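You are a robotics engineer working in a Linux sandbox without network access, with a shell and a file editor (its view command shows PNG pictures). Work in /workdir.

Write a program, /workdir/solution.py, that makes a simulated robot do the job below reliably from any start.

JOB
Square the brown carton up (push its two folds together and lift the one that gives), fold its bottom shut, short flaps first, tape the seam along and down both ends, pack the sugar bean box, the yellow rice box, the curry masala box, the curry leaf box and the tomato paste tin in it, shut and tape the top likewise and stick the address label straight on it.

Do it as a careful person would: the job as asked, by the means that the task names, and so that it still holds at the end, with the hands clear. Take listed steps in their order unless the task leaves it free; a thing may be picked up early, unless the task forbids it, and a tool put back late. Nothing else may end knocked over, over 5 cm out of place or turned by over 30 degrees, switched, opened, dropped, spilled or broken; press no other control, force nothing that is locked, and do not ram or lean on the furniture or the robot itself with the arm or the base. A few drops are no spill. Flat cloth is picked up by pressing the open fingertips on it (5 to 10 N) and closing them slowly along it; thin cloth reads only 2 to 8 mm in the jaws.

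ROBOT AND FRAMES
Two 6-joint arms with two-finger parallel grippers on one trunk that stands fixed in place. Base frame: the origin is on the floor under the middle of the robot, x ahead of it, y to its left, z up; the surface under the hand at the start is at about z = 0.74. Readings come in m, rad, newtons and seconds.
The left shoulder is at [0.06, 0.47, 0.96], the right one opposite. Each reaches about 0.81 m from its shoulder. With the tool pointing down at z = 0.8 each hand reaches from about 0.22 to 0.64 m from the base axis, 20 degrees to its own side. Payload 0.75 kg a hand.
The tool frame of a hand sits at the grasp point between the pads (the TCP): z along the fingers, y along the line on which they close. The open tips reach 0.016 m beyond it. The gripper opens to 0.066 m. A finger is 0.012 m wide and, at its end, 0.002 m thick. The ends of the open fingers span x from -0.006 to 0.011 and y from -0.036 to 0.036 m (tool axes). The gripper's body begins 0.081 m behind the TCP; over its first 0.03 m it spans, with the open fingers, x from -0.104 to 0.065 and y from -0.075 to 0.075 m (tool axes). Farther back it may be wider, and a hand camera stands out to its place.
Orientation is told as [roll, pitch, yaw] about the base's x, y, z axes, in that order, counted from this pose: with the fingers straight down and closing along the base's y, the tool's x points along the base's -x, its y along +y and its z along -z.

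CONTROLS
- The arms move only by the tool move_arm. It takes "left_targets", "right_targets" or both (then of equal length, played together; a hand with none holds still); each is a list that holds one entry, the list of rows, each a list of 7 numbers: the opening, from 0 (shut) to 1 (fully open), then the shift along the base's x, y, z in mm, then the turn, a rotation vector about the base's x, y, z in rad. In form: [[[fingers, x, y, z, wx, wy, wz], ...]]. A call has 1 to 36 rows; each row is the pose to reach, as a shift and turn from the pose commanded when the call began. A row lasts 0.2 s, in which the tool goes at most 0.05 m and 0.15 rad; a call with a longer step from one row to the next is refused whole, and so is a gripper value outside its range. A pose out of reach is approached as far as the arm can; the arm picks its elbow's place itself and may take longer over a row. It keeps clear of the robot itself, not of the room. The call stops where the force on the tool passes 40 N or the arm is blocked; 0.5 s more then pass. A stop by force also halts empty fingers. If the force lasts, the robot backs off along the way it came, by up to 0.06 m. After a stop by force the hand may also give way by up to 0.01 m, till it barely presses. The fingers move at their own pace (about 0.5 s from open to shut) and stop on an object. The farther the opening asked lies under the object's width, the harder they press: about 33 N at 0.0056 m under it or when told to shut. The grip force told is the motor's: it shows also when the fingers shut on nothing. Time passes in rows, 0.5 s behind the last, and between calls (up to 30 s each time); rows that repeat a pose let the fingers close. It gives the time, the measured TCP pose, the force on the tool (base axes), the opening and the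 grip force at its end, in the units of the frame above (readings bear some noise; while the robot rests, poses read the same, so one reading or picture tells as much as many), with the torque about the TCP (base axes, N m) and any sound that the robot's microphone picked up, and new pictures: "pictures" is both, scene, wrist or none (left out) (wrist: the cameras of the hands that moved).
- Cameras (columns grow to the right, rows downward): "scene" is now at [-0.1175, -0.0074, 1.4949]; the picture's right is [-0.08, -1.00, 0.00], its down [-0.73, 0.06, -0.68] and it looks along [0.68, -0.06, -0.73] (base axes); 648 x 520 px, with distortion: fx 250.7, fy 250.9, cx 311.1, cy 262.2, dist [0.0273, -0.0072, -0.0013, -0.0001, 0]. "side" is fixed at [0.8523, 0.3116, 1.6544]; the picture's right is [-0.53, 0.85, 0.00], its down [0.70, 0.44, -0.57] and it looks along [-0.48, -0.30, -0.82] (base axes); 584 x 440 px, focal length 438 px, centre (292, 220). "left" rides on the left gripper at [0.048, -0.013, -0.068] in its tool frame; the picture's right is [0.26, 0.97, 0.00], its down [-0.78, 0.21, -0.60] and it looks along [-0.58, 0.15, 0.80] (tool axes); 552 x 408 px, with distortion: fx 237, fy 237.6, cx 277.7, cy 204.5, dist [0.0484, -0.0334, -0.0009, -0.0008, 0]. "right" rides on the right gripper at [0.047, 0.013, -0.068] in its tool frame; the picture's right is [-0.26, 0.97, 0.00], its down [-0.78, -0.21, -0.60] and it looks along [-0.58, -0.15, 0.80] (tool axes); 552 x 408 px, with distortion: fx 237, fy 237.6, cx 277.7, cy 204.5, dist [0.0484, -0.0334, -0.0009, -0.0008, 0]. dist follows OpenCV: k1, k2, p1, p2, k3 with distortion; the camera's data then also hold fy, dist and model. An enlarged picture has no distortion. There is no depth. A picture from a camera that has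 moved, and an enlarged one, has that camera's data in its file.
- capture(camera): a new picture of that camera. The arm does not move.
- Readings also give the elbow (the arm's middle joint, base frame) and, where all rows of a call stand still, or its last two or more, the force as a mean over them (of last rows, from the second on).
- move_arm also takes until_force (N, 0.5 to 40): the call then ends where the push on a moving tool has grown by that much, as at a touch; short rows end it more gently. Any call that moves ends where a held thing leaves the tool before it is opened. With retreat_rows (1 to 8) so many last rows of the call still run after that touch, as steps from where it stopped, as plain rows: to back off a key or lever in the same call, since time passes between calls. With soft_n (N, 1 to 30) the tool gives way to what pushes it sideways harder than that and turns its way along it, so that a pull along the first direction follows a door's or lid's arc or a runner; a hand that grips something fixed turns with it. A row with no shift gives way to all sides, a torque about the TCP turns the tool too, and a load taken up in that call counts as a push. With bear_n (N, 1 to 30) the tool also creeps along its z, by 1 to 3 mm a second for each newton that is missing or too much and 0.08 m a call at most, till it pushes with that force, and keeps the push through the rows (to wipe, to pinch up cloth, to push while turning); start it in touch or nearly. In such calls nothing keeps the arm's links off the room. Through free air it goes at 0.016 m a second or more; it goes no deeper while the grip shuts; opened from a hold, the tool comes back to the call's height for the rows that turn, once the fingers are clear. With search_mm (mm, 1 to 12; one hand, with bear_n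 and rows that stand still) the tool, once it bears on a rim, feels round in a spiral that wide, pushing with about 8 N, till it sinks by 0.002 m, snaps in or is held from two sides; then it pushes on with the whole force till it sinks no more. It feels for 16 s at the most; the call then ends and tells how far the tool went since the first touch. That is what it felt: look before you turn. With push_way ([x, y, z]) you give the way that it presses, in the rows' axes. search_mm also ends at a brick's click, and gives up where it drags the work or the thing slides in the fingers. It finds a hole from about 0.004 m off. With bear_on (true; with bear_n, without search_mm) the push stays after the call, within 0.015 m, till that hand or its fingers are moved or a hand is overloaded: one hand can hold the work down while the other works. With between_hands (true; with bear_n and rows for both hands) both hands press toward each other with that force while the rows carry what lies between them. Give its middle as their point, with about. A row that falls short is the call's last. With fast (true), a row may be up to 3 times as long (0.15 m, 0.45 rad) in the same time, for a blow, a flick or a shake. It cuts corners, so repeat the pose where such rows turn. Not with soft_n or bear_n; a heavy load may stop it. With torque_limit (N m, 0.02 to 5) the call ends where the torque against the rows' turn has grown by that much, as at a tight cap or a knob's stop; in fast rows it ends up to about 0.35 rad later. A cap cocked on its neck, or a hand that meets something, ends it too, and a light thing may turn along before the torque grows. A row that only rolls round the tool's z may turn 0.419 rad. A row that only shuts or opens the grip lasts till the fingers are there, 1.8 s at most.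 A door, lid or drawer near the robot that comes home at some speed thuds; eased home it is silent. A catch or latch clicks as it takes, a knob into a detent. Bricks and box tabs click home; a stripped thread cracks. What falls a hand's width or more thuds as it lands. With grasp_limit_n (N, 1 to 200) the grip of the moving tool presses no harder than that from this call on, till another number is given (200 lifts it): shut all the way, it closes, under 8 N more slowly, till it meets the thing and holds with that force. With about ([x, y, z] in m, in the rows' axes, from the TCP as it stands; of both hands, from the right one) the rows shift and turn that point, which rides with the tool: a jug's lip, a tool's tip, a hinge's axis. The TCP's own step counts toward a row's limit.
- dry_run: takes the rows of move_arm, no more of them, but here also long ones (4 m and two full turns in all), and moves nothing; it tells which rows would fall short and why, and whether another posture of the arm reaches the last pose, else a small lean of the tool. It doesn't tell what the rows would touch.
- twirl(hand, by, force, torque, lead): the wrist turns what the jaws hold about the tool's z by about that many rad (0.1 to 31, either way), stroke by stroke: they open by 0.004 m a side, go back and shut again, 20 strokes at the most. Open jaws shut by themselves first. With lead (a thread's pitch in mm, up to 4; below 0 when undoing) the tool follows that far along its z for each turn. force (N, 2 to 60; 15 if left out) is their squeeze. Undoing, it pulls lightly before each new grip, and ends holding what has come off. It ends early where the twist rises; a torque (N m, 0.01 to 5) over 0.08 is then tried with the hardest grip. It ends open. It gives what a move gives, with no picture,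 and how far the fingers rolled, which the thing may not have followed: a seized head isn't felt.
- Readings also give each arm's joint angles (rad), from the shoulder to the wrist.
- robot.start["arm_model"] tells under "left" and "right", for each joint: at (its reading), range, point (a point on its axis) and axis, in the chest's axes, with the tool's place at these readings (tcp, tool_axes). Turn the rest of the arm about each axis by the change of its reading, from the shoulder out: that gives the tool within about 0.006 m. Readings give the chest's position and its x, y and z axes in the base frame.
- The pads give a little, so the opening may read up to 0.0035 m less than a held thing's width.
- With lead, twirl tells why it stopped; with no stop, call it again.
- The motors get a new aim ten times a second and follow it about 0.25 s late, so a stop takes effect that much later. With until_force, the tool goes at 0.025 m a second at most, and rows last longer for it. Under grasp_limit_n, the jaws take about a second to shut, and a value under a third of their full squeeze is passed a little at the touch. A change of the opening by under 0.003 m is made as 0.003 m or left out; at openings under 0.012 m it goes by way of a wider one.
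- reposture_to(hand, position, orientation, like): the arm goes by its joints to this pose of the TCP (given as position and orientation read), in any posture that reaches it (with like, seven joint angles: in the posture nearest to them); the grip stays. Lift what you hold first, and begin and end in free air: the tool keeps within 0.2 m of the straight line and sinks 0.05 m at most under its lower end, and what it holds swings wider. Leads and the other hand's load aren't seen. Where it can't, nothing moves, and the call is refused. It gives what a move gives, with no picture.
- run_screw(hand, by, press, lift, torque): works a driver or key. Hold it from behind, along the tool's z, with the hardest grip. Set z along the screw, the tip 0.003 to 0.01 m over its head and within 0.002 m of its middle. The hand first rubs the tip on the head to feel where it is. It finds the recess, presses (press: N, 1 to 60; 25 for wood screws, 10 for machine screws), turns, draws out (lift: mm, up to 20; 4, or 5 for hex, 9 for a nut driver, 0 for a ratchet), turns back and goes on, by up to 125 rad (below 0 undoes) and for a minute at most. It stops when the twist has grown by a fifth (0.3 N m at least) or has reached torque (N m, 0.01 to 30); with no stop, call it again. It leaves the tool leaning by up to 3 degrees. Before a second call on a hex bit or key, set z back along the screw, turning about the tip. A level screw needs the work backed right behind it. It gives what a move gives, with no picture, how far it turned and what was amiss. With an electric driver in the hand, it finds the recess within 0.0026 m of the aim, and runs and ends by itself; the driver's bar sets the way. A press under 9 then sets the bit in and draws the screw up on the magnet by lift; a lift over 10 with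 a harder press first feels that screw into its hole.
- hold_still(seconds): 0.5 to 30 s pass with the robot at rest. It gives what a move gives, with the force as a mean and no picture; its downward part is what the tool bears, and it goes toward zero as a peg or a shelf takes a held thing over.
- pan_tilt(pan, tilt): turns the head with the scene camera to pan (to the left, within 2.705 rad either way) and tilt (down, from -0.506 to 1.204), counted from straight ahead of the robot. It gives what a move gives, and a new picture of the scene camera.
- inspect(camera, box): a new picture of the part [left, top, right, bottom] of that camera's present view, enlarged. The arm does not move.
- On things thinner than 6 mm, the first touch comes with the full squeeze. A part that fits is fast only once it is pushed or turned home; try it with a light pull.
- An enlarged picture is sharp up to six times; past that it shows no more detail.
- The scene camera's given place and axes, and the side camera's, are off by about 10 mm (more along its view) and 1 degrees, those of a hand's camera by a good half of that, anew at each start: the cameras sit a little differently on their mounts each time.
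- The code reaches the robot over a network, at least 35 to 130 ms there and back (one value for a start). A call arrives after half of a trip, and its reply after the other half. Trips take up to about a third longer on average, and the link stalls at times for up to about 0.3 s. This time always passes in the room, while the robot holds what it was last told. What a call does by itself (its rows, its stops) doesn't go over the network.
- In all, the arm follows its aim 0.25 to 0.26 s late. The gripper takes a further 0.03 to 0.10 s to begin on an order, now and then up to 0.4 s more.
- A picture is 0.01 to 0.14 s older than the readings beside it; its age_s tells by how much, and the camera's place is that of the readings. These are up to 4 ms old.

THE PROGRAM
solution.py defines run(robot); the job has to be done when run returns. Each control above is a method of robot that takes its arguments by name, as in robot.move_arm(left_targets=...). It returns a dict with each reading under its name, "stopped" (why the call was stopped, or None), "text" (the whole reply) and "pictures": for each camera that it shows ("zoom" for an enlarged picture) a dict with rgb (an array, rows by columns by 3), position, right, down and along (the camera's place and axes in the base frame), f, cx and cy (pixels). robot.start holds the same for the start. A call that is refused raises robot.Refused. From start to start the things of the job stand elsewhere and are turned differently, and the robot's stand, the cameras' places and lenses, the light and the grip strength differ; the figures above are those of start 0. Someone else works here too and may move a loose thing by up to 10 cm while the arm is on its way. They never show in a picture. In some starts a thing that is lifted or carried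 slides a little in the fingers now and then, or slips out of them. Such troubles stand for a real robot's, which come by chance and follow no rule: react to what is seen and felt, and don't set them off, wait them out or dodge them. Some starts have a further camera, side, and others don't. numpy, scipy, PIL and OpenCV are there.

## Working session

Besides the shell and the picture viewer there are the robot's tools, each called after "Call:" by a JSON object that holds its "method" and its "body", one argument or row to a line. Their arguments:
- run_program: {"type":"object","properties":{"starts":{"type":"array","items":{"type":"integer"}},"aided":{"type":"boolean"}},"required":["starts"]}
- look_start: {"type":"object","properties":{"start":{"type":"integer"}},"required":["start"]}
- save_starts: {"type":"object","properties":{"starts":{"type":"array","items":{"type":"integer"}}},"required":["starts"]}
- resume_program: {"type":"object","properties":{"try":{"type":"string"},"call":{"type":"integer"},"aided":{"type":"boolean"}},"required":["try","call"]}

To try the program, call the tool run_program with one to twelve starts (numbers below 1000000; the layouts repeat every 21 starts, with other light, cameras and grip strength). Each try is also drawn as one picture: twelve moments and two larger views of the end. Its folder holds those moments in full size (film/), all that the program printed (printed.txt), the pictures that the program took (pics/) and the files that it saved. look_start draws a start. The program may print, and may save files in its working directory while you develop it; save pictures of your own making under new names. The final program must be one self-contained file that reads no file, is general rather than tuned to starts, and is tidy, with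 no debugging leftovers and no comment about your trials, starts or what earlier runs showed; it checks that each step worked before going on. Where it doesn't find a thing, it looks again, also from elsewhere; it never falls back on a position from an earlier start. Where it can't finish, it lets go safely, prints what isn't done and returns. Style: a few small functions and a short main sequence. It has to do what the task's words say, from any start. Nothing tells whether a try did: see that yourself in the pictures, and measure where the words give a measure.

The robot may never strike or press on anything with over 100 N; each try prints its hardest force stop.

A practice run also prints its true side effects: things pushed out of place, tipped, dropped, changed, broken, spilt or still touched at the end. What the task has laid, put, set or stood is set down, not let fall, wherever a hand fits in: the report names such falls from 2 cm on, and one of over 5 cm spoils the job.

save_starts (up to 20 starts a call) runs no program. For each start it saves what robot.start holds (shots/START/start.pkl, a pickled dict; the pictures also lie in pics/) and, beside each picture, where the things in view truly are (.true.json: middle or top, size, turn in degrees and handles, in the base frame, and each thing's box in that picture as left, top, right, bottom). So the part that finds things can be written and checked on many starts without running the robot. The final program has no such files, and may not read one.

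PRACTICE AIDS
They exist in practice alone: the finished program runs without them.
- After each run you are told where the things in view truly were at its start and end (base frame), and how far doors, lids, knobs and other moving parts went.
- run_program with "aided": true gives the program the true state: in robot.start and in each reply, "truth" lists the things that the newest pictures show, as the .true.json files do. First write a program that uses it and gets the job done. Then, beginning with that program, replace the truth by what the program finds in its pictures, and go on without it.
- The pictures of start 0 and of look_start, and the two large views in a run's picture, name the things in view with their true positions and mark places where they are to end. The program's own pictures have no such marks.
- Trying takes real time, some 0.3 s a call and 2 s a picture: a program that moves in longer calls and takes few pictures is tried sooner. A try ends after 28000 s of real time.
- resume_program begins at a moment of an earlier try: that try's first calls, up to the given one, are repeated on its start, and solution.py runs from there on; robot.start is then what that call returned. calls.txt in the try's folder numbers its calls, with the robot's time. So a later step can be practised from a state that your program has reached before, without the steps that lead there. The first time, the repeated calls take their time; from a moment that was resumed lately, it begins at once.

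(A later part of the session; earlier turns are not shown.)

View /workdir/tmp/m.png

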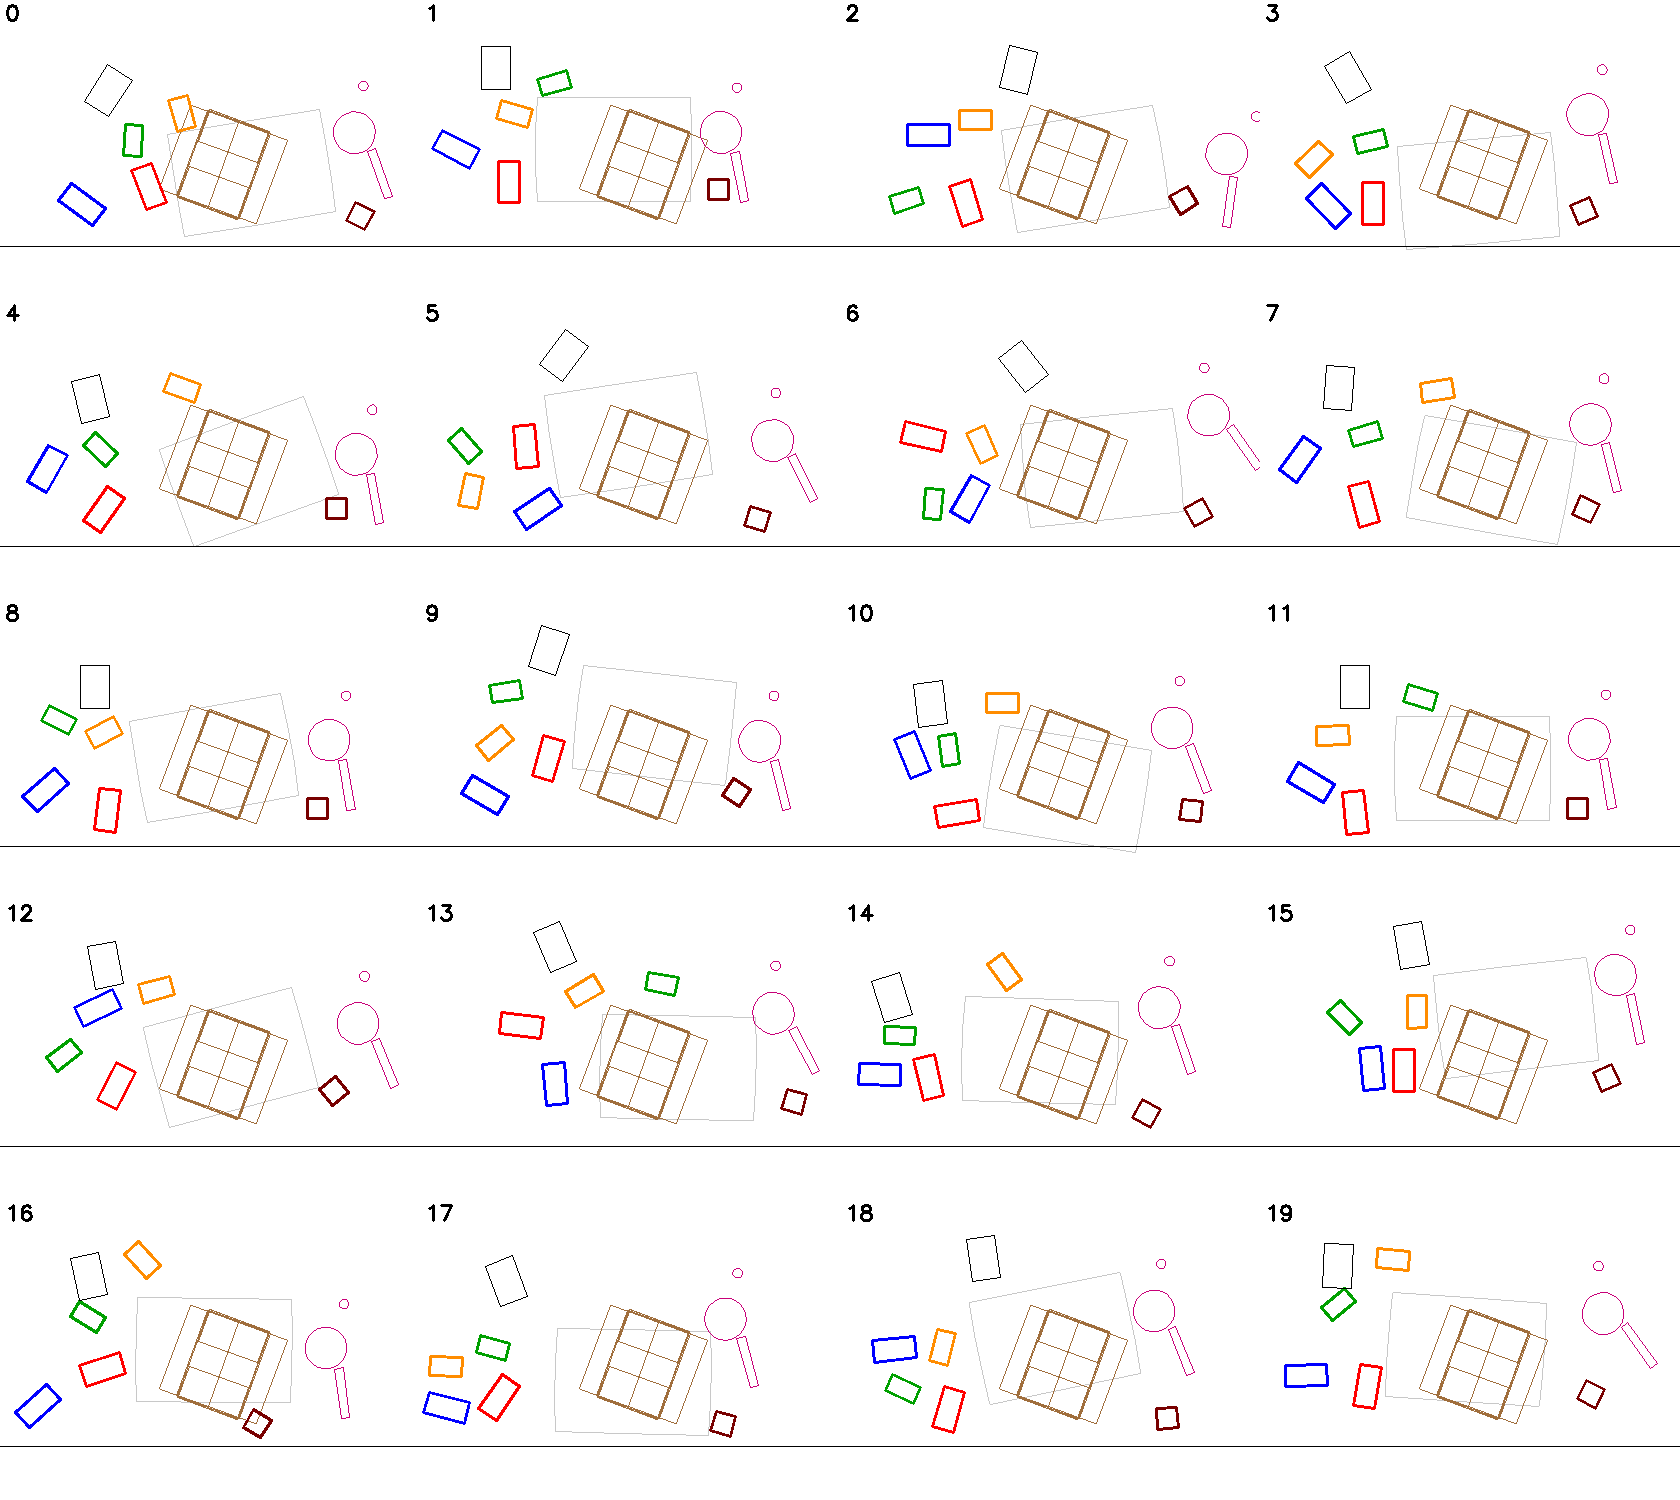

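```bash
cd /workdir; ls; wc -l dev/*.py; cat b.sh; cat dev/core.py
```

```text
__pycache__
b.sh
dev
l.sh
mont.py
pics
runs
shots
solution.py
start0
tmp
    43 dev/box.py
   352 dev/core.py
   381 dev/core_old.py
    75 dev/dbg.py
    15 dev/e1.py
    13 dev/e10.py
    19 dev/e11.py
     9 dev/e12.py
    14 dev/e13.py
    20 dev/e14.py
     8 dev/e15.py
    12 dev/e16.py
    22 dev/e17.py
     5 dev/e18.py
    14 dev/e19.py
    20 dev/e2.py
    22 dev/e20.py
    13 dev/e21.py
    17 dev/e22.py
     5 dev/e23.py
     9 dev/e24.py
    13 dev/e25.py
    10 dev/e26.py
    10 dev/e27.py
     9 dev/e28.py
    15 dev/e29.py
    27 dev/e3.py
    12 dev/e30.py
    10 dev/e31.py
     5 dev/e32.py
    26 dev/e4.py
    20 dev/e5.py
    16 dev/e6.py
    21 dev/e7.py
    17 dev/e8.py
    21 dev/e9.py
   118 dev/eyes.py
    13 dev/f1.py
     3 dev/f2.py
    13 dev/f3.py
     7 dev/f4.py
     7 dev/f5.py
    23 dev/fake.py
    47 dev/gun.py
   200 dev/job.py
   129 dev/job2.py
    74 dev/job3.py
    78 dev/job_old.py
    19 dev/kin0.py
     7 dev/tt.py
   301 dev/vision.py
   134 dev/x0.py
  2493 total
#!/bin/bash
cd /workdir; cat dev/core.py dev/vision.py dev/eyes.py dev/dbg.py "$@" > solution.py && python3 -m py_compile solution.py
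import copy

import cv2
import numpy as np
from scipy.spatial.transform import Rotation

X, Y, Z = np.eye(3)
TABLE = 0.74
DOWN = np.diag([-1.0, 1.0, -1.0])
ROW_TIME = 0.2
JOINT_LIMITS = np.array([[-3.05, 3.05], [-1.81, 1.22], [0.04, 3.10], [-3.05, 3.05], [-1.83, 2.19], [-3.05, 3.05]])
JOINT_STIFFNESS = np.array([250.0, 270.0, 250.0, 80.0, 120.0, 60.0])


class Failed(Exception):
    """A step of the job could not be done."""


# ---------------------------------------------------------------- geometry

def vec(*values):
    return np.array(values, float)


def norm(v):
    return float(np.linalg.norm(v))


def unit(v):
    return np.asarray(v, float) / np.linalg.norm(v)


def turn(rotation_vector):
    return Rotation.from_rotvec(rotation_vector).as_matrix()


def rot(axis, degrees):
    return turn(unit(axis) * np.radians(degrees))


def rotvec(R):
    return Rotation.from_matrix(R).as_rotvec()


def tool(along, closing):
    """Tool axes with the fingers pointing along one direction and closing along another."""
    z = unit(along)
    y = unit(closing - np.dot(closing, z) * z)
    return np.column_stack([np.cross(y, z), y, z])


def about_y(a):
    c, s = np.cos(a), np.sin(a)
    return np.array([[c, 0, s], [0, 1, 0], [-s, 0, c]])


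def about_z(a):
    c, s = np.cos(a), np.sin(a)
    return np.array([[c, -s, 0], [s, c, 0], [0, 0, 1]])


def wrap(a, period=2 * np.pi):
    return (a + period / 2) % period - period / 2


# ---------------------------------------------------------------- arms

def chain(side, q):
    """Tool position and axes, and the points and axes of the six joints (side: 1 right, -1 left)."""
    shoulder = vec(0.06, -0.47 * side, 0.96)
    upper = about_z(side * q[0]) @ about_y(q[1])
    elbow = shoulder + upper @ vec(0.0595, 0, 0.3)
    fore = upper @ about_y(q[2])
    wrist = elbow + 0.3 * fore[:, 2]
    hand = fore @ about_z(side * q[3]) @ about_y(q[4])
    points = np.array([shoulder, shoulder, elbow, wrist, wrist, wrist])
    axes = np.array([side * Z, upper[:, 1], upper[:, 1], side * fore[:, 2], hand[:, 1], side * hand[:, 2]])
    return wrist + 0.1998 * hand[:, 2], hand @ about_z(side * q[5]), points, axes


def joints_for(side, p, R, near=None):
    """Joint angles for a tool pose; of the two wrist postures, the one nearer to the given angles."""
    d = p - 0.1998 * R[:, 2] - vec(0.06, -0.47 * side, 0.96)
    upper, offset = np.hypot(0.0595, 0.3), np.arctan2(0.0595, 0.3)
    waist = np.arctan2(d[1], d[0])
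    bend = np.arccos(np.clip((d @ d - upper ** 2 - 0.09) / (0.6 * upper), -1, 1))
    lean = np.arctan2(np.hypot(d[0], d[1]), d[2]) - np.arctan2(0.3 * np.sin(bend), upper + 0.3 * np.cos(bend))
    M = (about_z(waist) @ about_y(lean + bend)).T @ R
    options = [vec(side * waist, lean - offset, bend + offset, side * np.arctan2(f * M[1, 2], f * M[0, 2]),
                   f * np.arccos(np.clip(M[2, 2], -1, 1)), side * np.arctan2(f * M[2, 1], -f * M[2, 0]))
               for f in (1, -1)]
    if near is None:
        return options[0]
    return min((near + wrap(q - near) for q in options), key=lambda q: norm(q - near))


class Arm:
    """One arm, with a model of how far its soft joints trail their command."""

    def __init__(self, name, side):
        self.name, self.side = name, side
        self.grip = 1.0
        self.offset = np.zeros(6)
        self.way = np.zeros(6)
        self.trim = np.zeros(6)
        self.load = (0.0, np.zeros(3))
        self.friction = vec(0.003, 0.018, 0.0075, 0.002, 0.003, 0.003)
        self.sag = vec(0, 0.0031, 0.0012, 0.012, 0.006, 0)
        self.doubt = [np.diag([(0.4 * f) ** 2, (0.3 * s) ** 2]) for f, s in zip(self.friction, self.sag)]

    def read(self, reply):
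        n = self.name
        self.read_p = vec(*reply[n + '_position'])
        self.read_R = Rotation.from_euler('xyz', reply[n + '_orientation']).as_matrix() @ DOWN
        coarse = np.delete(vec(*reply[n + '_joint angles']), 2)
        fine = joints_for(self.side, self.read_p, self.read_R, coarse)
        self.q = (fine if np.abs(fine - coarse).max() < 0.008 else coarse) + self.offset
        self.p, self.R = chain(self.side, self.q)[:2]
        self.force = vec(*reply[n + '_contact_force'])
        self.width = reply[n + '_gripper_width']

    def rezero(self, offset):
        change, self.offset = offset - self.offset, offset
        self.q = self.q + change
        self.p, self.R = chain(self.side, self.q)[:2]
        self.aim_at(self.aim_q + change)

    def margin(self, q):
        """How far (rad) a posture is from joint limits and from a stretched elbow."""
        q = q - self.offset
        return min((q - JOINT_LIMITS[:, 0]).min(), (JOINT_LIMITS[:, 1] - q).min(), q[2] - 0.35)

    def follow(self, poses, q):
        """Joint angles along straight lines through the poses from posture q, and the margin of that way."""
        way, worst = [], self.margin(q)
        for p1, R1 in poses:
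            p0, R0 = chain(self.side, q)[:2]
            spin = rotvec(R1 @ R0.T)
            count = int(max(norm(p1 - p0) / 0.03, norm(spin) / 0.12)) + 1
            for t in np.arange(1, count + 1) / count:
                last, q = q, joints_for(self.side, p0 + t * (p1 - p0), turn(t * spin) @ R0, q)
                worst = min(worst, self.margin(q), max(0.6 - np.abs(q - last).max(), 0.03))
            way.append(q)
        return way, worst

    def posture(self, poses, allowed=lambda q: True):
        """The wrist posture at the first pose from which all the poses are best reached, and its margin."""
        q = joints_for(self.side, *poses[0])
        options = [q, wrap(q * [1, 1, 1, 1, -1, 1] + [0, 0, 0, np.pi, 0, np.pi])]
        margins = [self.follow(poses, q)[1] if allowed(q) else -1 for q in options]
        best = int(np.argmax([min(m, 0.3) - 0.01 * np.abs(q[[3, 5]]).sum() for m, q in zip(margins, options)]))
        return options[best], margins[best]

    def terms(self, q, way):
        """Per joint: friction term, own weight's torque, and the give under what the hand carries."""
        p, R, points, axes = chain(self.side, q)

        def torque(weight, at):
            return np.einsum('ij,ij->i', axes, np.cross(at - points, weight * Z))

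        own = (torque(3.9, points[2]) * [1, 1, 0, 0, 0, 0]
               + torque(9.8, (points[2] + points[3]) / 2) * [1, 1, 1, 0, 0, 0] + torque(8.8, p - 0.12 * R[:, 2]))
        carried = torque(self.load[0], p + R @ self.load[1])
        drag = way * vec(1, 0.62 + 0.06 * abs(own[1] + carried[1]), 1, 1, 1, 1)
        return drag, own, carried / JOINT_STIFFNESS

    def lead(self, q, way):
        """How far the command has to lie beyond the joint angles wanted."""
        drag, own, give = self.terms(q, way)
        return self.friction * drag + self.sag * own + give

    def command(self, q, way):
        return chain(self.side, q - self.offset + self.lead(q, way) + self.trim)[:2]

    def observed_lead(self):
        return joints_for(self.side, *self.sent, self.q) + self.offset - self.q

    def learn(self, moved):
        """Refine the joint model after a move through free air."""
        miss = self.observed_lead() - self.lead(self.q, self.way)
        drag, own, _ = self.terms(self.q, self.way)
        for i in np.flatnonzero(moved & (np.abs(miss) < 0.025)):
            h = vec(drag[i], own[i])
            gain = self.doubt[i] @ h / (h @ self.doubt[i] @ h + 0.003 ** 2)
            self.friction[i] += gain[0] * miss[i]
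            self.sag[i] += gain[1] * miss[i]
            self.doubt[i] = self.doubt[i] - np.outer(gain, h @ self.doubt[i])

    def aim_at(self, q):
        self.aim_q = q
        self.aim_p, self.aim_R = chain(self.side, q)[:2]

    def resume_from_reading(self):
        """After a stop the command is not told; take it from where the arm rests."""
        self.way, self.trim = np.zeros(6), np.zeros(6)
        self.aim_at(self.q)
        self.sent = self.command(self.q, self.way)


def lay_rows(paths, speed, spin):
    """Cut each arm's waypoints (position, axes, grip; None keeps a value) into rows of joint angles and grip."""
    now = {a: (a.aim_p, a.aim_R, a.grip, a.aim_q) for a in paths}
    rows = {a: [] for a in paths}
    for k in range(max(map(len, paths.values()))):
        goal, count = {}, 1.0
        for a, path in paths.items():
            given = tuple(path[min(k, len(path) - 1)]) + (None, None)
            p, R, grip = (old if new is None else new for new, old in zip(given[:3], now[a]))
            goal[a] = (p, R, grip)
            count = max(count, norm(p - now[a][0]) / speed / ROW_TIME, norm(rotvec(R @ now[a][1].T)) / spin / ROW_TIME)
        count = int(np.ceil(count - 1e-6))
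        for a in paths:
            (p0, R0, _, q), (p1, R1, grip) = now[a], goal[a]
            for t in np.arange(1, count + 1) / count:
                q = joints_for(a.side, p0 + t * (p1 - p0), turn(t * rotvec(R1 @ R0.T)) @ R0, q)
                rows[a].append((q, grip))
            now[a] = (p1, R1, grip, q)
    return rows


class Rig:
    """The robot: both arms and the cameras."""

    def __init__(self, robot):
        self.robot = robot
        self.left, self.right = Arm('left', -1), Arm('right', 1)
        self.arms = (self.left, self.right)
        self.note(robot.start)

    def note(self, reply):
        if 'left_position' in reply:
            for arm in self.arms:
                arm.read(reply)
        return reply

    def call(self, name, **arguments):
        return self.note(getattr(self.robot, name)(**arguments))

    def anchor(self, arm, p=None, R=None, like=None):
        """Go to an absolute pose in free air, so that the command is known exactly."""
        q = joints_for(arm.side, arm.aim_p if p is None else p, arm.aim_R if R is None else R,
                       arm.q if like is None else like)
        arm.way, arm.trim = np.zeros(6), np.zeros(6)
        p, R = arm.command(q, arm.way)
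        self.call('reposture_to', hand=arm.name, position=p.tolist(), like=np.insert(q, 2, 0).tolist(),
                  orientation=Rotation.from_matrix(R @ DOWN).as_euler('xyz').tolist())
        arm.sent = (p, R)
        arm.aim_at(q)

    def assume(self, arm, q):
        self.anchor(arm, *chain(arm.side, q)[:2], q)

    def play(self, rows, **options):
        """Send rows of (joint angles, grip, friction way); False if the robot stopped them."""
        poses = {a: [a.sent] for a in rows}
        plan = {a: [] for a in rows}
        for k in range(len(next(iter(rows.values())))):
            goal = {a: a.command(rows[a][k][0], rows[a][k][2]) for a in rows}
            parts = int(max(max(norm(goal[a][0] - poses[a][-1][0]) / 0.049,
                                norm(rotvec(goal[a][1] @ poses[a][-1][1].T)) / 0.148) for a in rows)) + 1
            for a in rows:
                (p0, R0), (p1, R1) = poses[a][-1], goal[a]
                for t in np.arange(1, parts + 1) / parts:
                    poses[a].append((p0 + t * (p1 - p0), turn(t * rotvec(R1 @ R0.T)) @ R0))
                    plan[a].append((poses[a][-1], rows[a][k]))
        total = len(next(iter(plan.values())))
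        for part in np.array_split(np.arange(total), -(-total // 36)):
            targets = {a.name + '_targets': [[[float(plan[a][k][1][1]), *(1000 * (plan[a][k][0][0] - a.sent[0])).tolist(),
                                               *rotvec(plan[a][k][0][1] @ a.sent[1].T).tolist()] for k in part]]
                       for a in rows}
            reply = self.call('move_arm', **targets, **options)
            for a in rows:
                a.sent, (q, a.grip, a.way) = plan[a][part[-1]]
                a.aim_at(joints_for(a.side, *chain(a.side, q)[:2], a.q))
            if reply['stopped'] or 'out of reach' in reply['text']:
                for a in rows:
                    a.resume_from_reading()
                return False
        return True

    def move(self, paths, speed=0.2, spin=0.7, hold=0, free=False, **options):
        """Move the arms through their waypoints together; free says that they touch nothing at the end."""
        rows, travel = {}, {}
        for arm, laid in lay_rows(paths, speed, spin).items():
            q0, way, run = arm.aim_q, arm.way, np.zeros(6)
            rows[arm] = []
            for q, grip in laid + laid[-1:] * hold:
                step = q - q0
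                run = np.where(step * run < 0, step, run + step)
                q0, way = q, np.clip(way + step / 0.0015, -1, 1)
                rows[arm].append((q, grip, way))
            travel[arm] = np.abs(run) > 0.03
            if free:
                arm.trim = np.zeros(6)
        done = self.play(rows, **options)
        if done and free:
            for arm in paths:
                arm.learn(travel[arm])
        return done

    def sweep(self, arm, q):
        """Go straight by the joints, which may take the wrist through its stretched posture."""
        change = q - arm.aim_q
        count = int(np.abs(change * [2, 2, 2, 1, 1, 1]).max() / 0.1) + 1
        arm.trim = np.zeros(6)
        self.play({arm: [(q - k / count * change, arm.grip, np.sign(change)) for k in reversed(range(count))]})
        if norm(arm.q - q) > 0.3:
            raise Failed(f'the {arm.name} arm did not reach its posture')

    def go(self, arm, p=None, R=None, grip=None, **options):
        return self.move({arm: [(p, R, grip)]}, **options)

    def shift(self, arm, d, **options):
        return self.go(arm, arm.aim_p + d, **options)

    def glide(self, arm, p, R, like=None):
        """Through free air: straight where the wrist allows it, else by the joints."""
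        (q,), margin = arm.follow([(p, R)], arm.aim_q)
        if margin > 0.05 and (like is None or norm(q - like) < 0.1):
            if not self.go(arm, p, R, speed=0.25, free=True):
                raise Failed(f'the {arm.name} hand was stopped on its way')
        else:
            self.anchor(arm, p, R, arm.posture([(p, R)])[0] if like is None else like)

    def reach(self, arm, poses, grip=None, height=1.08):
        """Travel above everything to the first of the poses, in a posture that suits them all."""
        p, R = poses[0]
        above = vec(p[0], p[1], max(height, p[2]))
        q, margin = arm.posture(poses)
        if margin < 0:
            raise Failed(f'the {arm.name} hand cannot reach {np.round(p, 2)}')
        if arm.aim_p[2] < height - 0.01:
            self.glide(arm, vec(arm.aim_p[0], arm.aim_p[1], height), arm.aim_R)
        if grip is not None and grip != arm.grip:
            self.go(arm, grip=grip)
        high = joints_for(arm.side, above, R, q)
        self.glide(arm, above, R, high if arm.margin(high) > 0.05 else None)
        self.glide(arm, p, R, q)

    def settle(self, *arms, within=0.0015, tries=2):
        """In free air, take out what is left of the joints' lag."""
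        for _ in range(tries):
            rows = {}
            for a in arms:
                if norm(a.aim_p - a.p) > within or norm(rotvec(a.aim_R @ a.R.T)) > 8 * within:
                    error = a.aim_q - a.q
                    way = np.where(np.abs(error) > 0.0015, np.sign(error), a.way)
                    seen = a.observed_lead() - a.lead(a.q, a.way)
                    a.trim = np.where(way * a.way > 0, seen, 0.3 * seen).clip(-0.03, 0.03)
                    rows[a] = [(a.aim_q, a.grip, way)] * 2
            if rows:
                self.play(rows)
```

```bash
cd /workdir; cat dev/vision.py dev/eyes.py
```

```text
# ---------------------------------------------------------------- pictures

class View:
    """An undistorted picture and the pose of its camera."""

    def __init__(self, picture):
        self.f, self.centre = picture['f'], vec(picture['cx'], picture['cy'])
        self.position = vec(*picture['position'])
        self.axes = np.column_stack([picture['right'], picture['down'], picture['along']])
        self.rgb = np.float32(picture['rgb'])
        self.size = vec(*self.rgb.shape[1::-1])
        if 'dist' in picture:
            cx, cy = self.centre - 0.5
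            lens, ideal = (vec([self.f, 0, cx], [0, fy, cy], [0, 0, 1]) for fy in (picture.get('fy', self.f), self.f))
            self.rgb = cv2.undistort(self.rgb, lens, vec(*picture['dist']), None, ideal)

    def balance(self, white):
        """Hue, saturation and brightness, with the given colour as grey of brightness 1."""
        smooth = cv2.GaussianBlur(self.rgb, (0, 0), 0.8) / np.float32(white)
        self.hue, self.saturation, self.value = cv2.split(cv2.cvtColor(smooth, cv2.COLOR_RGB2HSV))
        return self

    def placed(self, position, axes):
        view = copy.copy(self)
        view.position, view.axes = position, axes
        return view

    def project(self, points):
        d = (points - self.position) @ self.axes
        return self.centre + self.f * d[..., :2] / np.maximum(d[..., 2:], 0.01)

    def on_level(self, pixels, z):
        xy = (np.asarray(pixels, float) - self.centre) / self.f
        ray = xy @ self.axes[:, :2].T + self.axes[:, 2]
        return self.position + ray * (z - self.position[2]) / np.minimum(ray[..., 2:], -0.01)

    def scale(self, point):
        """Pixels to the metre at a point."""
        return self.f / max((point - self.position) @ self.axes[:, 2], 0.03)

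    def shows(self, pixels, border=3):
        return ((pixels > border) & (pixels < self.size - border)).all(-1)

    def colour(self, hue, within, saturation, most=1.0, value=0.3):
        return ((np.abs(wrap(self.hue - hue, 360)) < within) & (self.saturation > saturation)
                & (self.saturation <= most) & (self.value > value))

    def robot(self):
        return (self.value < 0.47) & (self.saturation < 0.25)


def sample(image, pixels):
    grid = np.float32(pixels).reshape(-1, pixels.shape[-2], 2) - np.float32(0.5)
    values = cv2.remap(np.float32(image), grid[..., 0], grid[..., 1], cv2.INTER_LINEAR)
    return values.reshape(pixels.shape[:-1] + image.shape[2:])


def table_grid(step):
    x, y = np.meshgrid(np.arange(0.1, 0.76, step), np.arange(-0.7, 0.7, step), indexing='ij')
    return np.stack([x, y, np.full_like(x, TABLE)], -1)


def table_colour(views):
    grid = table_grid(0.01)[20:52, 20:125].reshape(-1, 3)
    c = np.concatenate([sample(v.rgb, v.project(grid))[v.shows(v.project(grid))] for v in views]) + 1
    grey = c[np.ptp(c, axis=1) < 0.3 * c.max(1)]
    return np.median(grey[grey.max(1) >= np.percentile(grey.max(1), 30)], 0)


def morph(mask, operation, pixels):
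    size = 2 * max(int(round(pixels / 2)), 1) + 1
    return cv2.morphologyEx(np.uint8(mask), operation, cv2.getStructuringElement(cv2.MORPH_ELLIPSE, (size, size)))


def blobs(mask):
    """Outlines of the mask's patches, the largest first."""
    found = cv2.findContours(np.uint8(mask), cv2.RETR_EXTERNAL, cv2.CHAIN_APPROX_NONE)[0]
    return sorted(found, key=cv2.contourArea, reverse=True)


def hull(pixels):
    return cv2.convexHull(np.float32(pixels).clip(-9999, 9999))[:, 0]


def painted(view, parts):
    mask = np.zeros(view.rgb.shape[:2], np.uint8)
    for part in parts:
        cv2.fillConvexPoly(mask, np.int32(16 * hull(view.project(part)) - 8), 1, shift=4)
    return mask


def outline(view, parts):
    """Points on the outline of a shape made of convex parts, as weights of its corners, and their outward normals."""
    pixels = view.project(np.concatenate(parts))
    edges, first = [], 0
    for part in parts:
        ring = first + cv2.convexHull(np.float32(pixels[first:first + len(part)]), returnPoints=False).ravel()
        edges += zip(ring, np.roll(ring, -1))
        first += len(part)
    step = np.clip(np.ptp(pixels, axis=0).max() / 50, 1.5, 7)
    weights, normals = [], []
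    for i, j in edges:
        d = pixels[j] - pixels[i]
        count = min(int(round(norm(d) / step)), 200)
        for t in (np.arange(count) + 0.5) / max(count, 1):
            weights.append(np.bincount([i, j], [1 - t, t], len(pixels)))
            normals.append(unit([d[1], -d[0]]))
    weights, normals = np.reshape(weights, (-1, len(pixels))), np.reshape(normals, (-1, 2))
    at = view.project(weights @ np.concatenate(parts))
    free = view.shows(at) & (sample(painted(view, parts), at + 3 * normals) < 0.1)
    return weights[free], normals[free]


def match(view, mask, parts, reach):
    """For points of the shape's outline, the nearest edge of the mask; also how many points are not hidden."""
    weights, normals = outline(view, parts)
    if len(weights) == 0:
        return weights, normals, normals, 0
    corners = np.concatenate(parts)
    at = view.project(weights @ corners)
    span = max(int(reach * view.scale(corners.mean(0))), 3)
    steps = np.arange(-span, span + 1.0)
    line = at[:, None] + steps[:, None] * normals[:, None]
    inside = sample(mask, line) > 0.5
    hidden = (sample(morph(view.robot(), cv2.MORPH_DILATE, 6), line) > 0) | ~view.shows(line)
    cost = np.where(inside[:, :-1] & ~inside[:, 1:] & ~hidden[:, 1:], np.abs(steps[:-1] + 0.5), np.inf)
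    i = np.flatnonzero(np.isfinite(cost.min(1)))
    if len(i) == 0:
        return weights[i], normals[i], normals[i], np.sum(~hidden[:, span])
    edge = line[i, cost.argmin(1)[i]]
    near = np.arange(-2.5, 4)
    change = (np.diff(sample(view.rgb, edge[:, None] + near[:, None] * normals[i, None]), axis=1) ** 2).sum(2) + 1
    edge = edge + normals[i] * (change @ (near[:-1] + 0.5) / change.sum(1))[:, None]
    return weights[i], normals[i], edge, np.sum(~hidden[:, span])


def fit(views, masks, shape, guess, spread, reaches=(0.03, 0.015, 0.008, 0.004), place=None):
    """Numbers for which the shape's outline lies on the edges of the masks, and the share of it that does.

    With place, the numbers also set the cameras' poses."""
    x = guess = vec(*guess)
    seen = place or (lambda _: views)

    def misses(x):
        corners = np.concatenate(shape(x))
        return np.concatenate([((v.project(weights @ corners) - edge) * normals).sum(1) / s
                               for v, s, (weights, normals, edge, _) in zip(seen(x), scales, matches)])

    for reach in reaches:
        scales = [v.scale(np.concatenate(shape(x)).mean(0)) for v in seen(x)]
        matches = [match(v, mask, shape(x), reach) for v, mask in zip(seen(x), masks)]
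        for _ in range(4):
            miss = misses(x)
            slope = np.column_stack([(misses(x + 1e-3 * d) - miss) / 1e-3 for d in np.diag(spread)])
            weight = 1 / (1 + (miss / (reach / 4)) ** 2) / (reach / 2) ** 2
            x = x - spread * np.linalg.solve(slope.T * weight @ slope + np.eye(len(x)),
                                             slope.T * weight @ miss + (x - guess) / spread)
    return x, np.sum(np.abs(misses(x)) < reaches[-1] / 2) / max(sum(m[3] for m in matches), 30)


# ---------------------------------------------------------------- shapes

def heading(yaw):
    return vec(np.cos(yaw), np.sin(yaw), 0)


def block(xs, ys, zs):
    return vec(*[(x, y, z) for x in xs for y in ys for z in zs])


def drum(x, y, radius, zs):
    return vec(*[vec(x, y, z) + radius * heading(a) for a in np.arange(24) * np.pi / 12 for z in zs])


def on_table(parts, pose):
    """The parts of a shape at a pose (x, y, yaw) on the table."""
    return [part @ about_z(pose[2]).T + vec(pose[0], pose[1], TABLE) for part in parts]


def card_mask(view):
    return morph(view.colour(33, 11, 0.24, 0.58), cv2.MORPH_CLOSE, view.f / 45)


LENGTH, WIDTH, WALL, FLAP, CARD = 0.24, 0.17, 0.10, 0.085, 0.0035
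LYING, STANDING, ON_END = np.column_stack([X, Z, -Y]), np.eye(3), np.column_stack([Z, Y, -X])
OPEN, SHUT = np.zeros(4), np.full(4, np.pi / 2)


def carton(pose, stance, walls=np.pi / 2, upper=OPEN, lower=OPEN):
    """The carton's twelve panels; the flaps' angles go round from the end that its yaw points to."""
    a, b = LENGTH / 2 * X, WIDTH / 2 * heading(walls)
    corners = [a - b, a + b, b - a, -a - b, a - b]
    parts = []
    for k, (p, q) in enumerate(zip(corners, corners[1:])):
        along, half = unit(q - p), norm(q - p) / 2
        out = vec(along[1], -along[0], 0)
        parts.append((p + q) / 2 + block((-half, half), (0, CARD), (-WALL / 2, WALL / 2)) @ [along, out, Z])
        for up, angle in ((Z, upper[k]), (-Z, lower[k])):
            c, s = np.cos(angle), np.sin(angle)
            flap = block((0.003 - half, half - 0.003), (0, CARD), (0, FLAP)) @ [along, c * out + s * up, c * up - s * out]
            parts.append((p + q) / 2 + up * (0.0512 if k % 2 else 0.048) + flap)
    parts = np.array(parts) @ stance.T
    return on_table(parts - parts[..., 2].min() * Z, pose)


def flat(pose):
    return carton(pose, LYING, np.radians(2))


def tube(pose):
    return carton(pose, LYING, pose[3])


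def find_flat(view):
    """Pose of the flat carton: the best place for its rectangle on a plan of the table."""
    grid = table_grid(0.005)
    plan = sample(card_mask(view), view.project(grid))
    x, y = np.meshgrid(*[np.arange(-52, 53) * 0.005] * 2, indexing='ij')
    best = (0,)
    for yaw in np.radians(np.arange(-180, 0, 3)):
        c, s = heading(yaw)[:2]
        cover = cv2.filter2D(plan, -1, np.float32((np.abs(c * x + s * y) < 0.206) & (np.abs(c * y - s * x) < 0.136)),
                             borderType=cv2.BORDER_CONSTANT)
        best = max(best, (cover.max(), *grid.reshape(-1, 3)[cover.argmax(), :2], yaw))
    return vec(*best[1:])


class Thing:
    """A loose thing, known by its size and main colour."""

    def __init__(self, name, size, colour, bridge=0.026):
        self.name, self.size, self.colour, self.bridge = name, vec(*size), colour, bridge
        self.round = size[0] == size[1]

    def shape(self, pose, view, floor=0.0):
        """The coloured part: a whole box, or the side of a tin that faces the camera."""
        length, width, height = self.size
        if not self.round:
            return on_table([block((-length / 2, length / 2), (-width / 2, width / 2), (floor, floor + height))], pose)
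        to = view.position[:2] - pose[:2]
        angles = np.linspace(-0.95, 0.95, 9) * np.arccos(min(width / 2 / norm(to), 0.9))
        return on_table([vec(*[0.49 * width * heading(a) + (floor + z) * Z for a in pair for z in (0.003, height - 0.003)])
                         for pair in zip(angles, angles[1:])], (*pose[:2], np.arctan2(to[1], to[0])))

    def find(self, view, near=None, within=0.15, floor=0.0):
        """Pose (x, y, yaw) of the patch of its colour that is most like it, or None."""
        level = TABLE + floor + self.size[2] / 2
        scale = view.scale(vec(*(SPOT if near is None else near)[:2], level))
        mask = morph(view.colour(*self.colour, value=0.2), cv2.MORPH_CLOSE, self.bridge * scale)
        best = (0.6, None, None)
        for blob in blobs(morph(mask, cv2.MORPH_OPEN, 0.002 * scale))[:12]:
            ring = hull(blob + 0.5)
            middle = view.on_level((ring.min(0) + ring.max(0)) / 2, level)
            if not 0.1 < middle[0] < 0.7 or norm(middle[:2] - (SPOT if near is None else near)[:2]) > (0.7 if near is None else within):
                continue
            for yaw in np.radians(np.arange(0, 10 if self.round else 180, 10)):
                pose = vec(*middle[:2], yaw)
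                model = hull(view.project(np.concatenate(self.shape(pose, view, floor))))
                shift = (ring.min(0) + ring.max(0) - model.min(0) - model.max(0)) / 2
                common = cv2.intersectConvexConvex(ring, model + shift)[0]
                score = common / (cv2.contourArea(ring) + cv2.contourArea(model) - common)
                if score > best[0]:
                    pose[:2] = view.on_level(view.project(middle) + shift, level)[:2]
                    best = (score, pose, ring)
        if best[1] is None:
            return None
        if not self.round:
            mask = cv2.fillConvexPoly(np.zeros_like(mask), np.int32(best[2]), 1)
        pose, support = fit([view], [mask], lambda x: self.shape(x, view, floor), best[1], vec(0.02, 0.02, 0.3),
                            (0.012, 0.008, 0.005))
        self.dbg = best[0], support, mask
        return pose if support > 0.4 else None


RED = (2, 11, 0.4)
SUGAR = Thing('sugar bean box', (0.11, 0.056, 0.042), RED)
RICE = Thing('yellow rice box', (0.11, 0.056, 0.042), (220, 28, 0.2))
MASALA = Thing('curry masala box', (0.085, 0.05, 0.03), (24, 11, 0.62))
LEAF = Thing('curry leaf box', (0.08, 0.046, 0.028), (110, 38, 0.22))
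TIN = Thing('tomato paste tin', (0.054, 0.054, 0.038), RED, bridge=0.012)
GOODS = (SUGAR, RICE, MASALA, LEAF, TIN)
SPOT = vec(0.362, -0.045, TABLE)


HANDLE = Thing('tape gun', (0.128, 0.019, 0.03), RED, bridge=0)
GUN_LEVEL = 0.029
GUN_RED = [block((-0.064, 0.064), (-0.0093, 0.0093), (-0.0147, 0.0147)), drum(0.124, 0.027, 0.0372, (0.024,))]


def find_gun(view):
    """Pose of the lying tape gun, from its handle and the hub of its roll, or None."""
    handle = HANDLE.find(view, floor=GUN_LEVEL - 0.015)
    if handle is None:
        return None
    parts = [part + GUN_LEVEL * Z for part in GUN_RED]
    fits = [fit([view], [view.colour(*RED)], lambda x: on_table(parts, x), handle + vec(0, 0, about), vec(0.02, 0.02, 0.2),
                (0.02, 0.01, 0.005, 0.004)) for about in (0, np.pi)]
    pose, support = max(fits, key=lambda f: f[1])
    return pose if support > 0.5 else None


# ---------------------------------------------------------------- looking

class Eyes:
    """The cameras, with their true places as far as they are known."""

    def __init__(self, rig):
        self.rig = rig
        self.whole = View(rig.robot.start['pictures']['scene'])
        self.white = {'scene': table_colour([self.whole])}
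        self.fix = {name: np.zeros(6) for name in ('scene', 'left', 'right')}
        self.mount = {}
        for arm in rig.arms:
            view = View(rig.robot.start['pictures'][arm.name])
            self.mount[arm.name] = (arm.read_R.T @ (view.position - arm.read_p), arm.read_R.T @ view.axes)

    def on_head(self, view, fix):
        return view.placed(view.position + fix[:3], turn(fix[3:]) @ view.axes)

    def on_hand(self, view, name, p, R, fix):
        position, axes = self.mount[name]
        return view.placed(p + R @ (position + fix[:3]), R @ turn(fix[3:]) @ axes)

    def scene(self, at=SPOT, half=0.3):
        """The scene camera's view, enlarged to so many metres either side of a point."""
        whole = self.on_head(self.whole, self.fix['scene'])
        middle, reach = whole.project(at), half * whole.scale(at) * whole.size / whole.size[0]
        box = np.r_[np.maximum(middle - reach, 0), np.minimum(middle + reach, whole.size)]
        view = View(self.rig.call('inspect', camera='scene', box=[int(b) for b in box])['pictures']['zoom'])
        return self.on_head(view, self.fix['scene']).balance(self.white['scene'])

    def hand(self, arm):
        view = View(self.rig.call('capture', camera=arm.name)['pictures'][arm.name])
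        view = self.on_hand(view, arm.name, arm.p, arm.R, self.fix[arm.name])
        return view.balance(self.white[arm.name]) if arm.name in self.white else view

    def aimed(self, arm, target, along, distance, up):
        """The tool pose at which the hand's camera looks at a point."""
        position, axes = self.mount[arm.name]
        R = tool(along, -up) @ axes.T
        return target - distance * unit(along) - R @ position, R


def park(rig, *arms):
    for arm in arms or rig.arms:
        p = vec(0.33, -0.42 * arm.side, 1.05)
        rig.anchor(arm, p, DOWN, joints_for(arm.side, p, DOWN))


def survey(rig, eyes, arm, middle, dice, count=12):
    """Pictures of the flat carton from varied postures of one arm, each with its joint readings."""
    postures = []
    for _ in range(20000):
        along = heading(dice.uniform(0, 2 * np.pi)) * dice.uniform(0, 1.3) - Z
        p, R = eyes.aimed(arm, middle + vec(*dice.uniform(-0.05, 0.05, 2), 0), along, dice.uniform(0.27, 0.38), dice.randn(3))
        q = joints_for(arm.side, p, R)
        if len(postures) >= count / 2:
            q = wrap(q * [1, 1, 1, 1, -1, 1] + [0, 0, 0, np.pi, 0, np.pi])
        if arm.margin(q) > 0.15 and all(0.15 < at[0] < 0.52 and at[1] * arm.side < 0.15 and at[2] > 0.95
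                                        for at in (p, p - 0.2 * R[:, 2])):
            postures.append(q)
        if len(postures) == count:
            break
    shots = []
    while postures:
        q = postures.pop(int(np.argmin([norm(q - arm.q) for q in postures])))
        try:
            rig.assume(arm, q)
        except rig.robot.Refused:
            continue
        shots.append((eyes.hand(arm), arm, arm.q - arm.offset))
    park(rig, arm)
    white = eyes.white.setdefault(arm.name, table_colour([view for view, _, _ in shots]))
    return [(view.balance(white), arm, q) for view, arm, q in shots]


def locate_flat(eyes):
    view = eyes.scene(half=0.5)
    guess = find_flat(view)
    view = eyes.scene(vec(*guess[:2], TABLE), 0.3)
    return fit([view], [card_mask(view)], flat, guess, vec(0.03, 0.03, 0.1))[0], view


def calibrate(rig, eyes):
    """Find the joints' and cameras' true zero from views of the flat carton."""
    dice = np.random.RandomState(0)
    for _ in range(3):
        pose, scene = locate_flat(eyes)
        shots = [shot for arm in rig.arms for shot in survey(rig, eyes, arm, vec(*pose[:2], TABLE), dice)]
        if norm((locate_flat(eyes)[0] - pose) * [1, 1, 0.2]) > 0.003:
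            continue

        def place(x):
            fix = dict(zip(rig.arms, x[9:].reshape(2, 12)))
            return [eyes.on_head(scene, x[3:9])] + [
                eyes.on_hand(view, arm.name, *chain(arm.side, q + fix[arm][:6])[:2], fix[arm][6:]) for view, arm, q in shots]

        views = [scene] + [view for view, _, _ in shots]
        spread = np.r_[0.03, 0.03, 0.1, [0.012] * 3, [0.02] * 3, ([0.04] * 6 + [0.005] * 3 + [0.008] * 3) * 2]
        x, support = fit(views, [card_mask(v) for v in views], flat, np.r_[pose, np.zeros(30)],
                         spread, (0.08, 0.05, 0.03, 0.015, 0.008, 0.004, 0.003), place)
        log('calibration', round(support, 2), len(shots), x[:3])
        if support > 0.5:
            eyes.fix['scene'] = x[3:9]
            for arm, fix in zip(rig.arms, x[9:].reshape(2, 12)):
                arm.rezero(fix[:6])
                eyes.fix[arm.name] = fix[6:]
            return
    raise Failed('the flat carton was not seen well enough')


def locate(eyes, shape, guess, spread):
    """Fit a shape of the carton to the scene camera's view."""
    view = eyes.scene(np.concatenate(shape(guess)).mean(0), 0.3)
    x, support = fit([view], [card_mask(view)], shape, guess, spread, (0.06, 0.03, 0.015, 0.008, 0.004))
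    draw(view, f'fit{eyes.rig.n:03d}', shape(x)); eyes.rig.keep(view, 'box', x=x); log('locate', x[:2].round(4), np.degrees(x[2:]).round(1), round(support, 2)); eyes.rig.ang()
    return x, support
```

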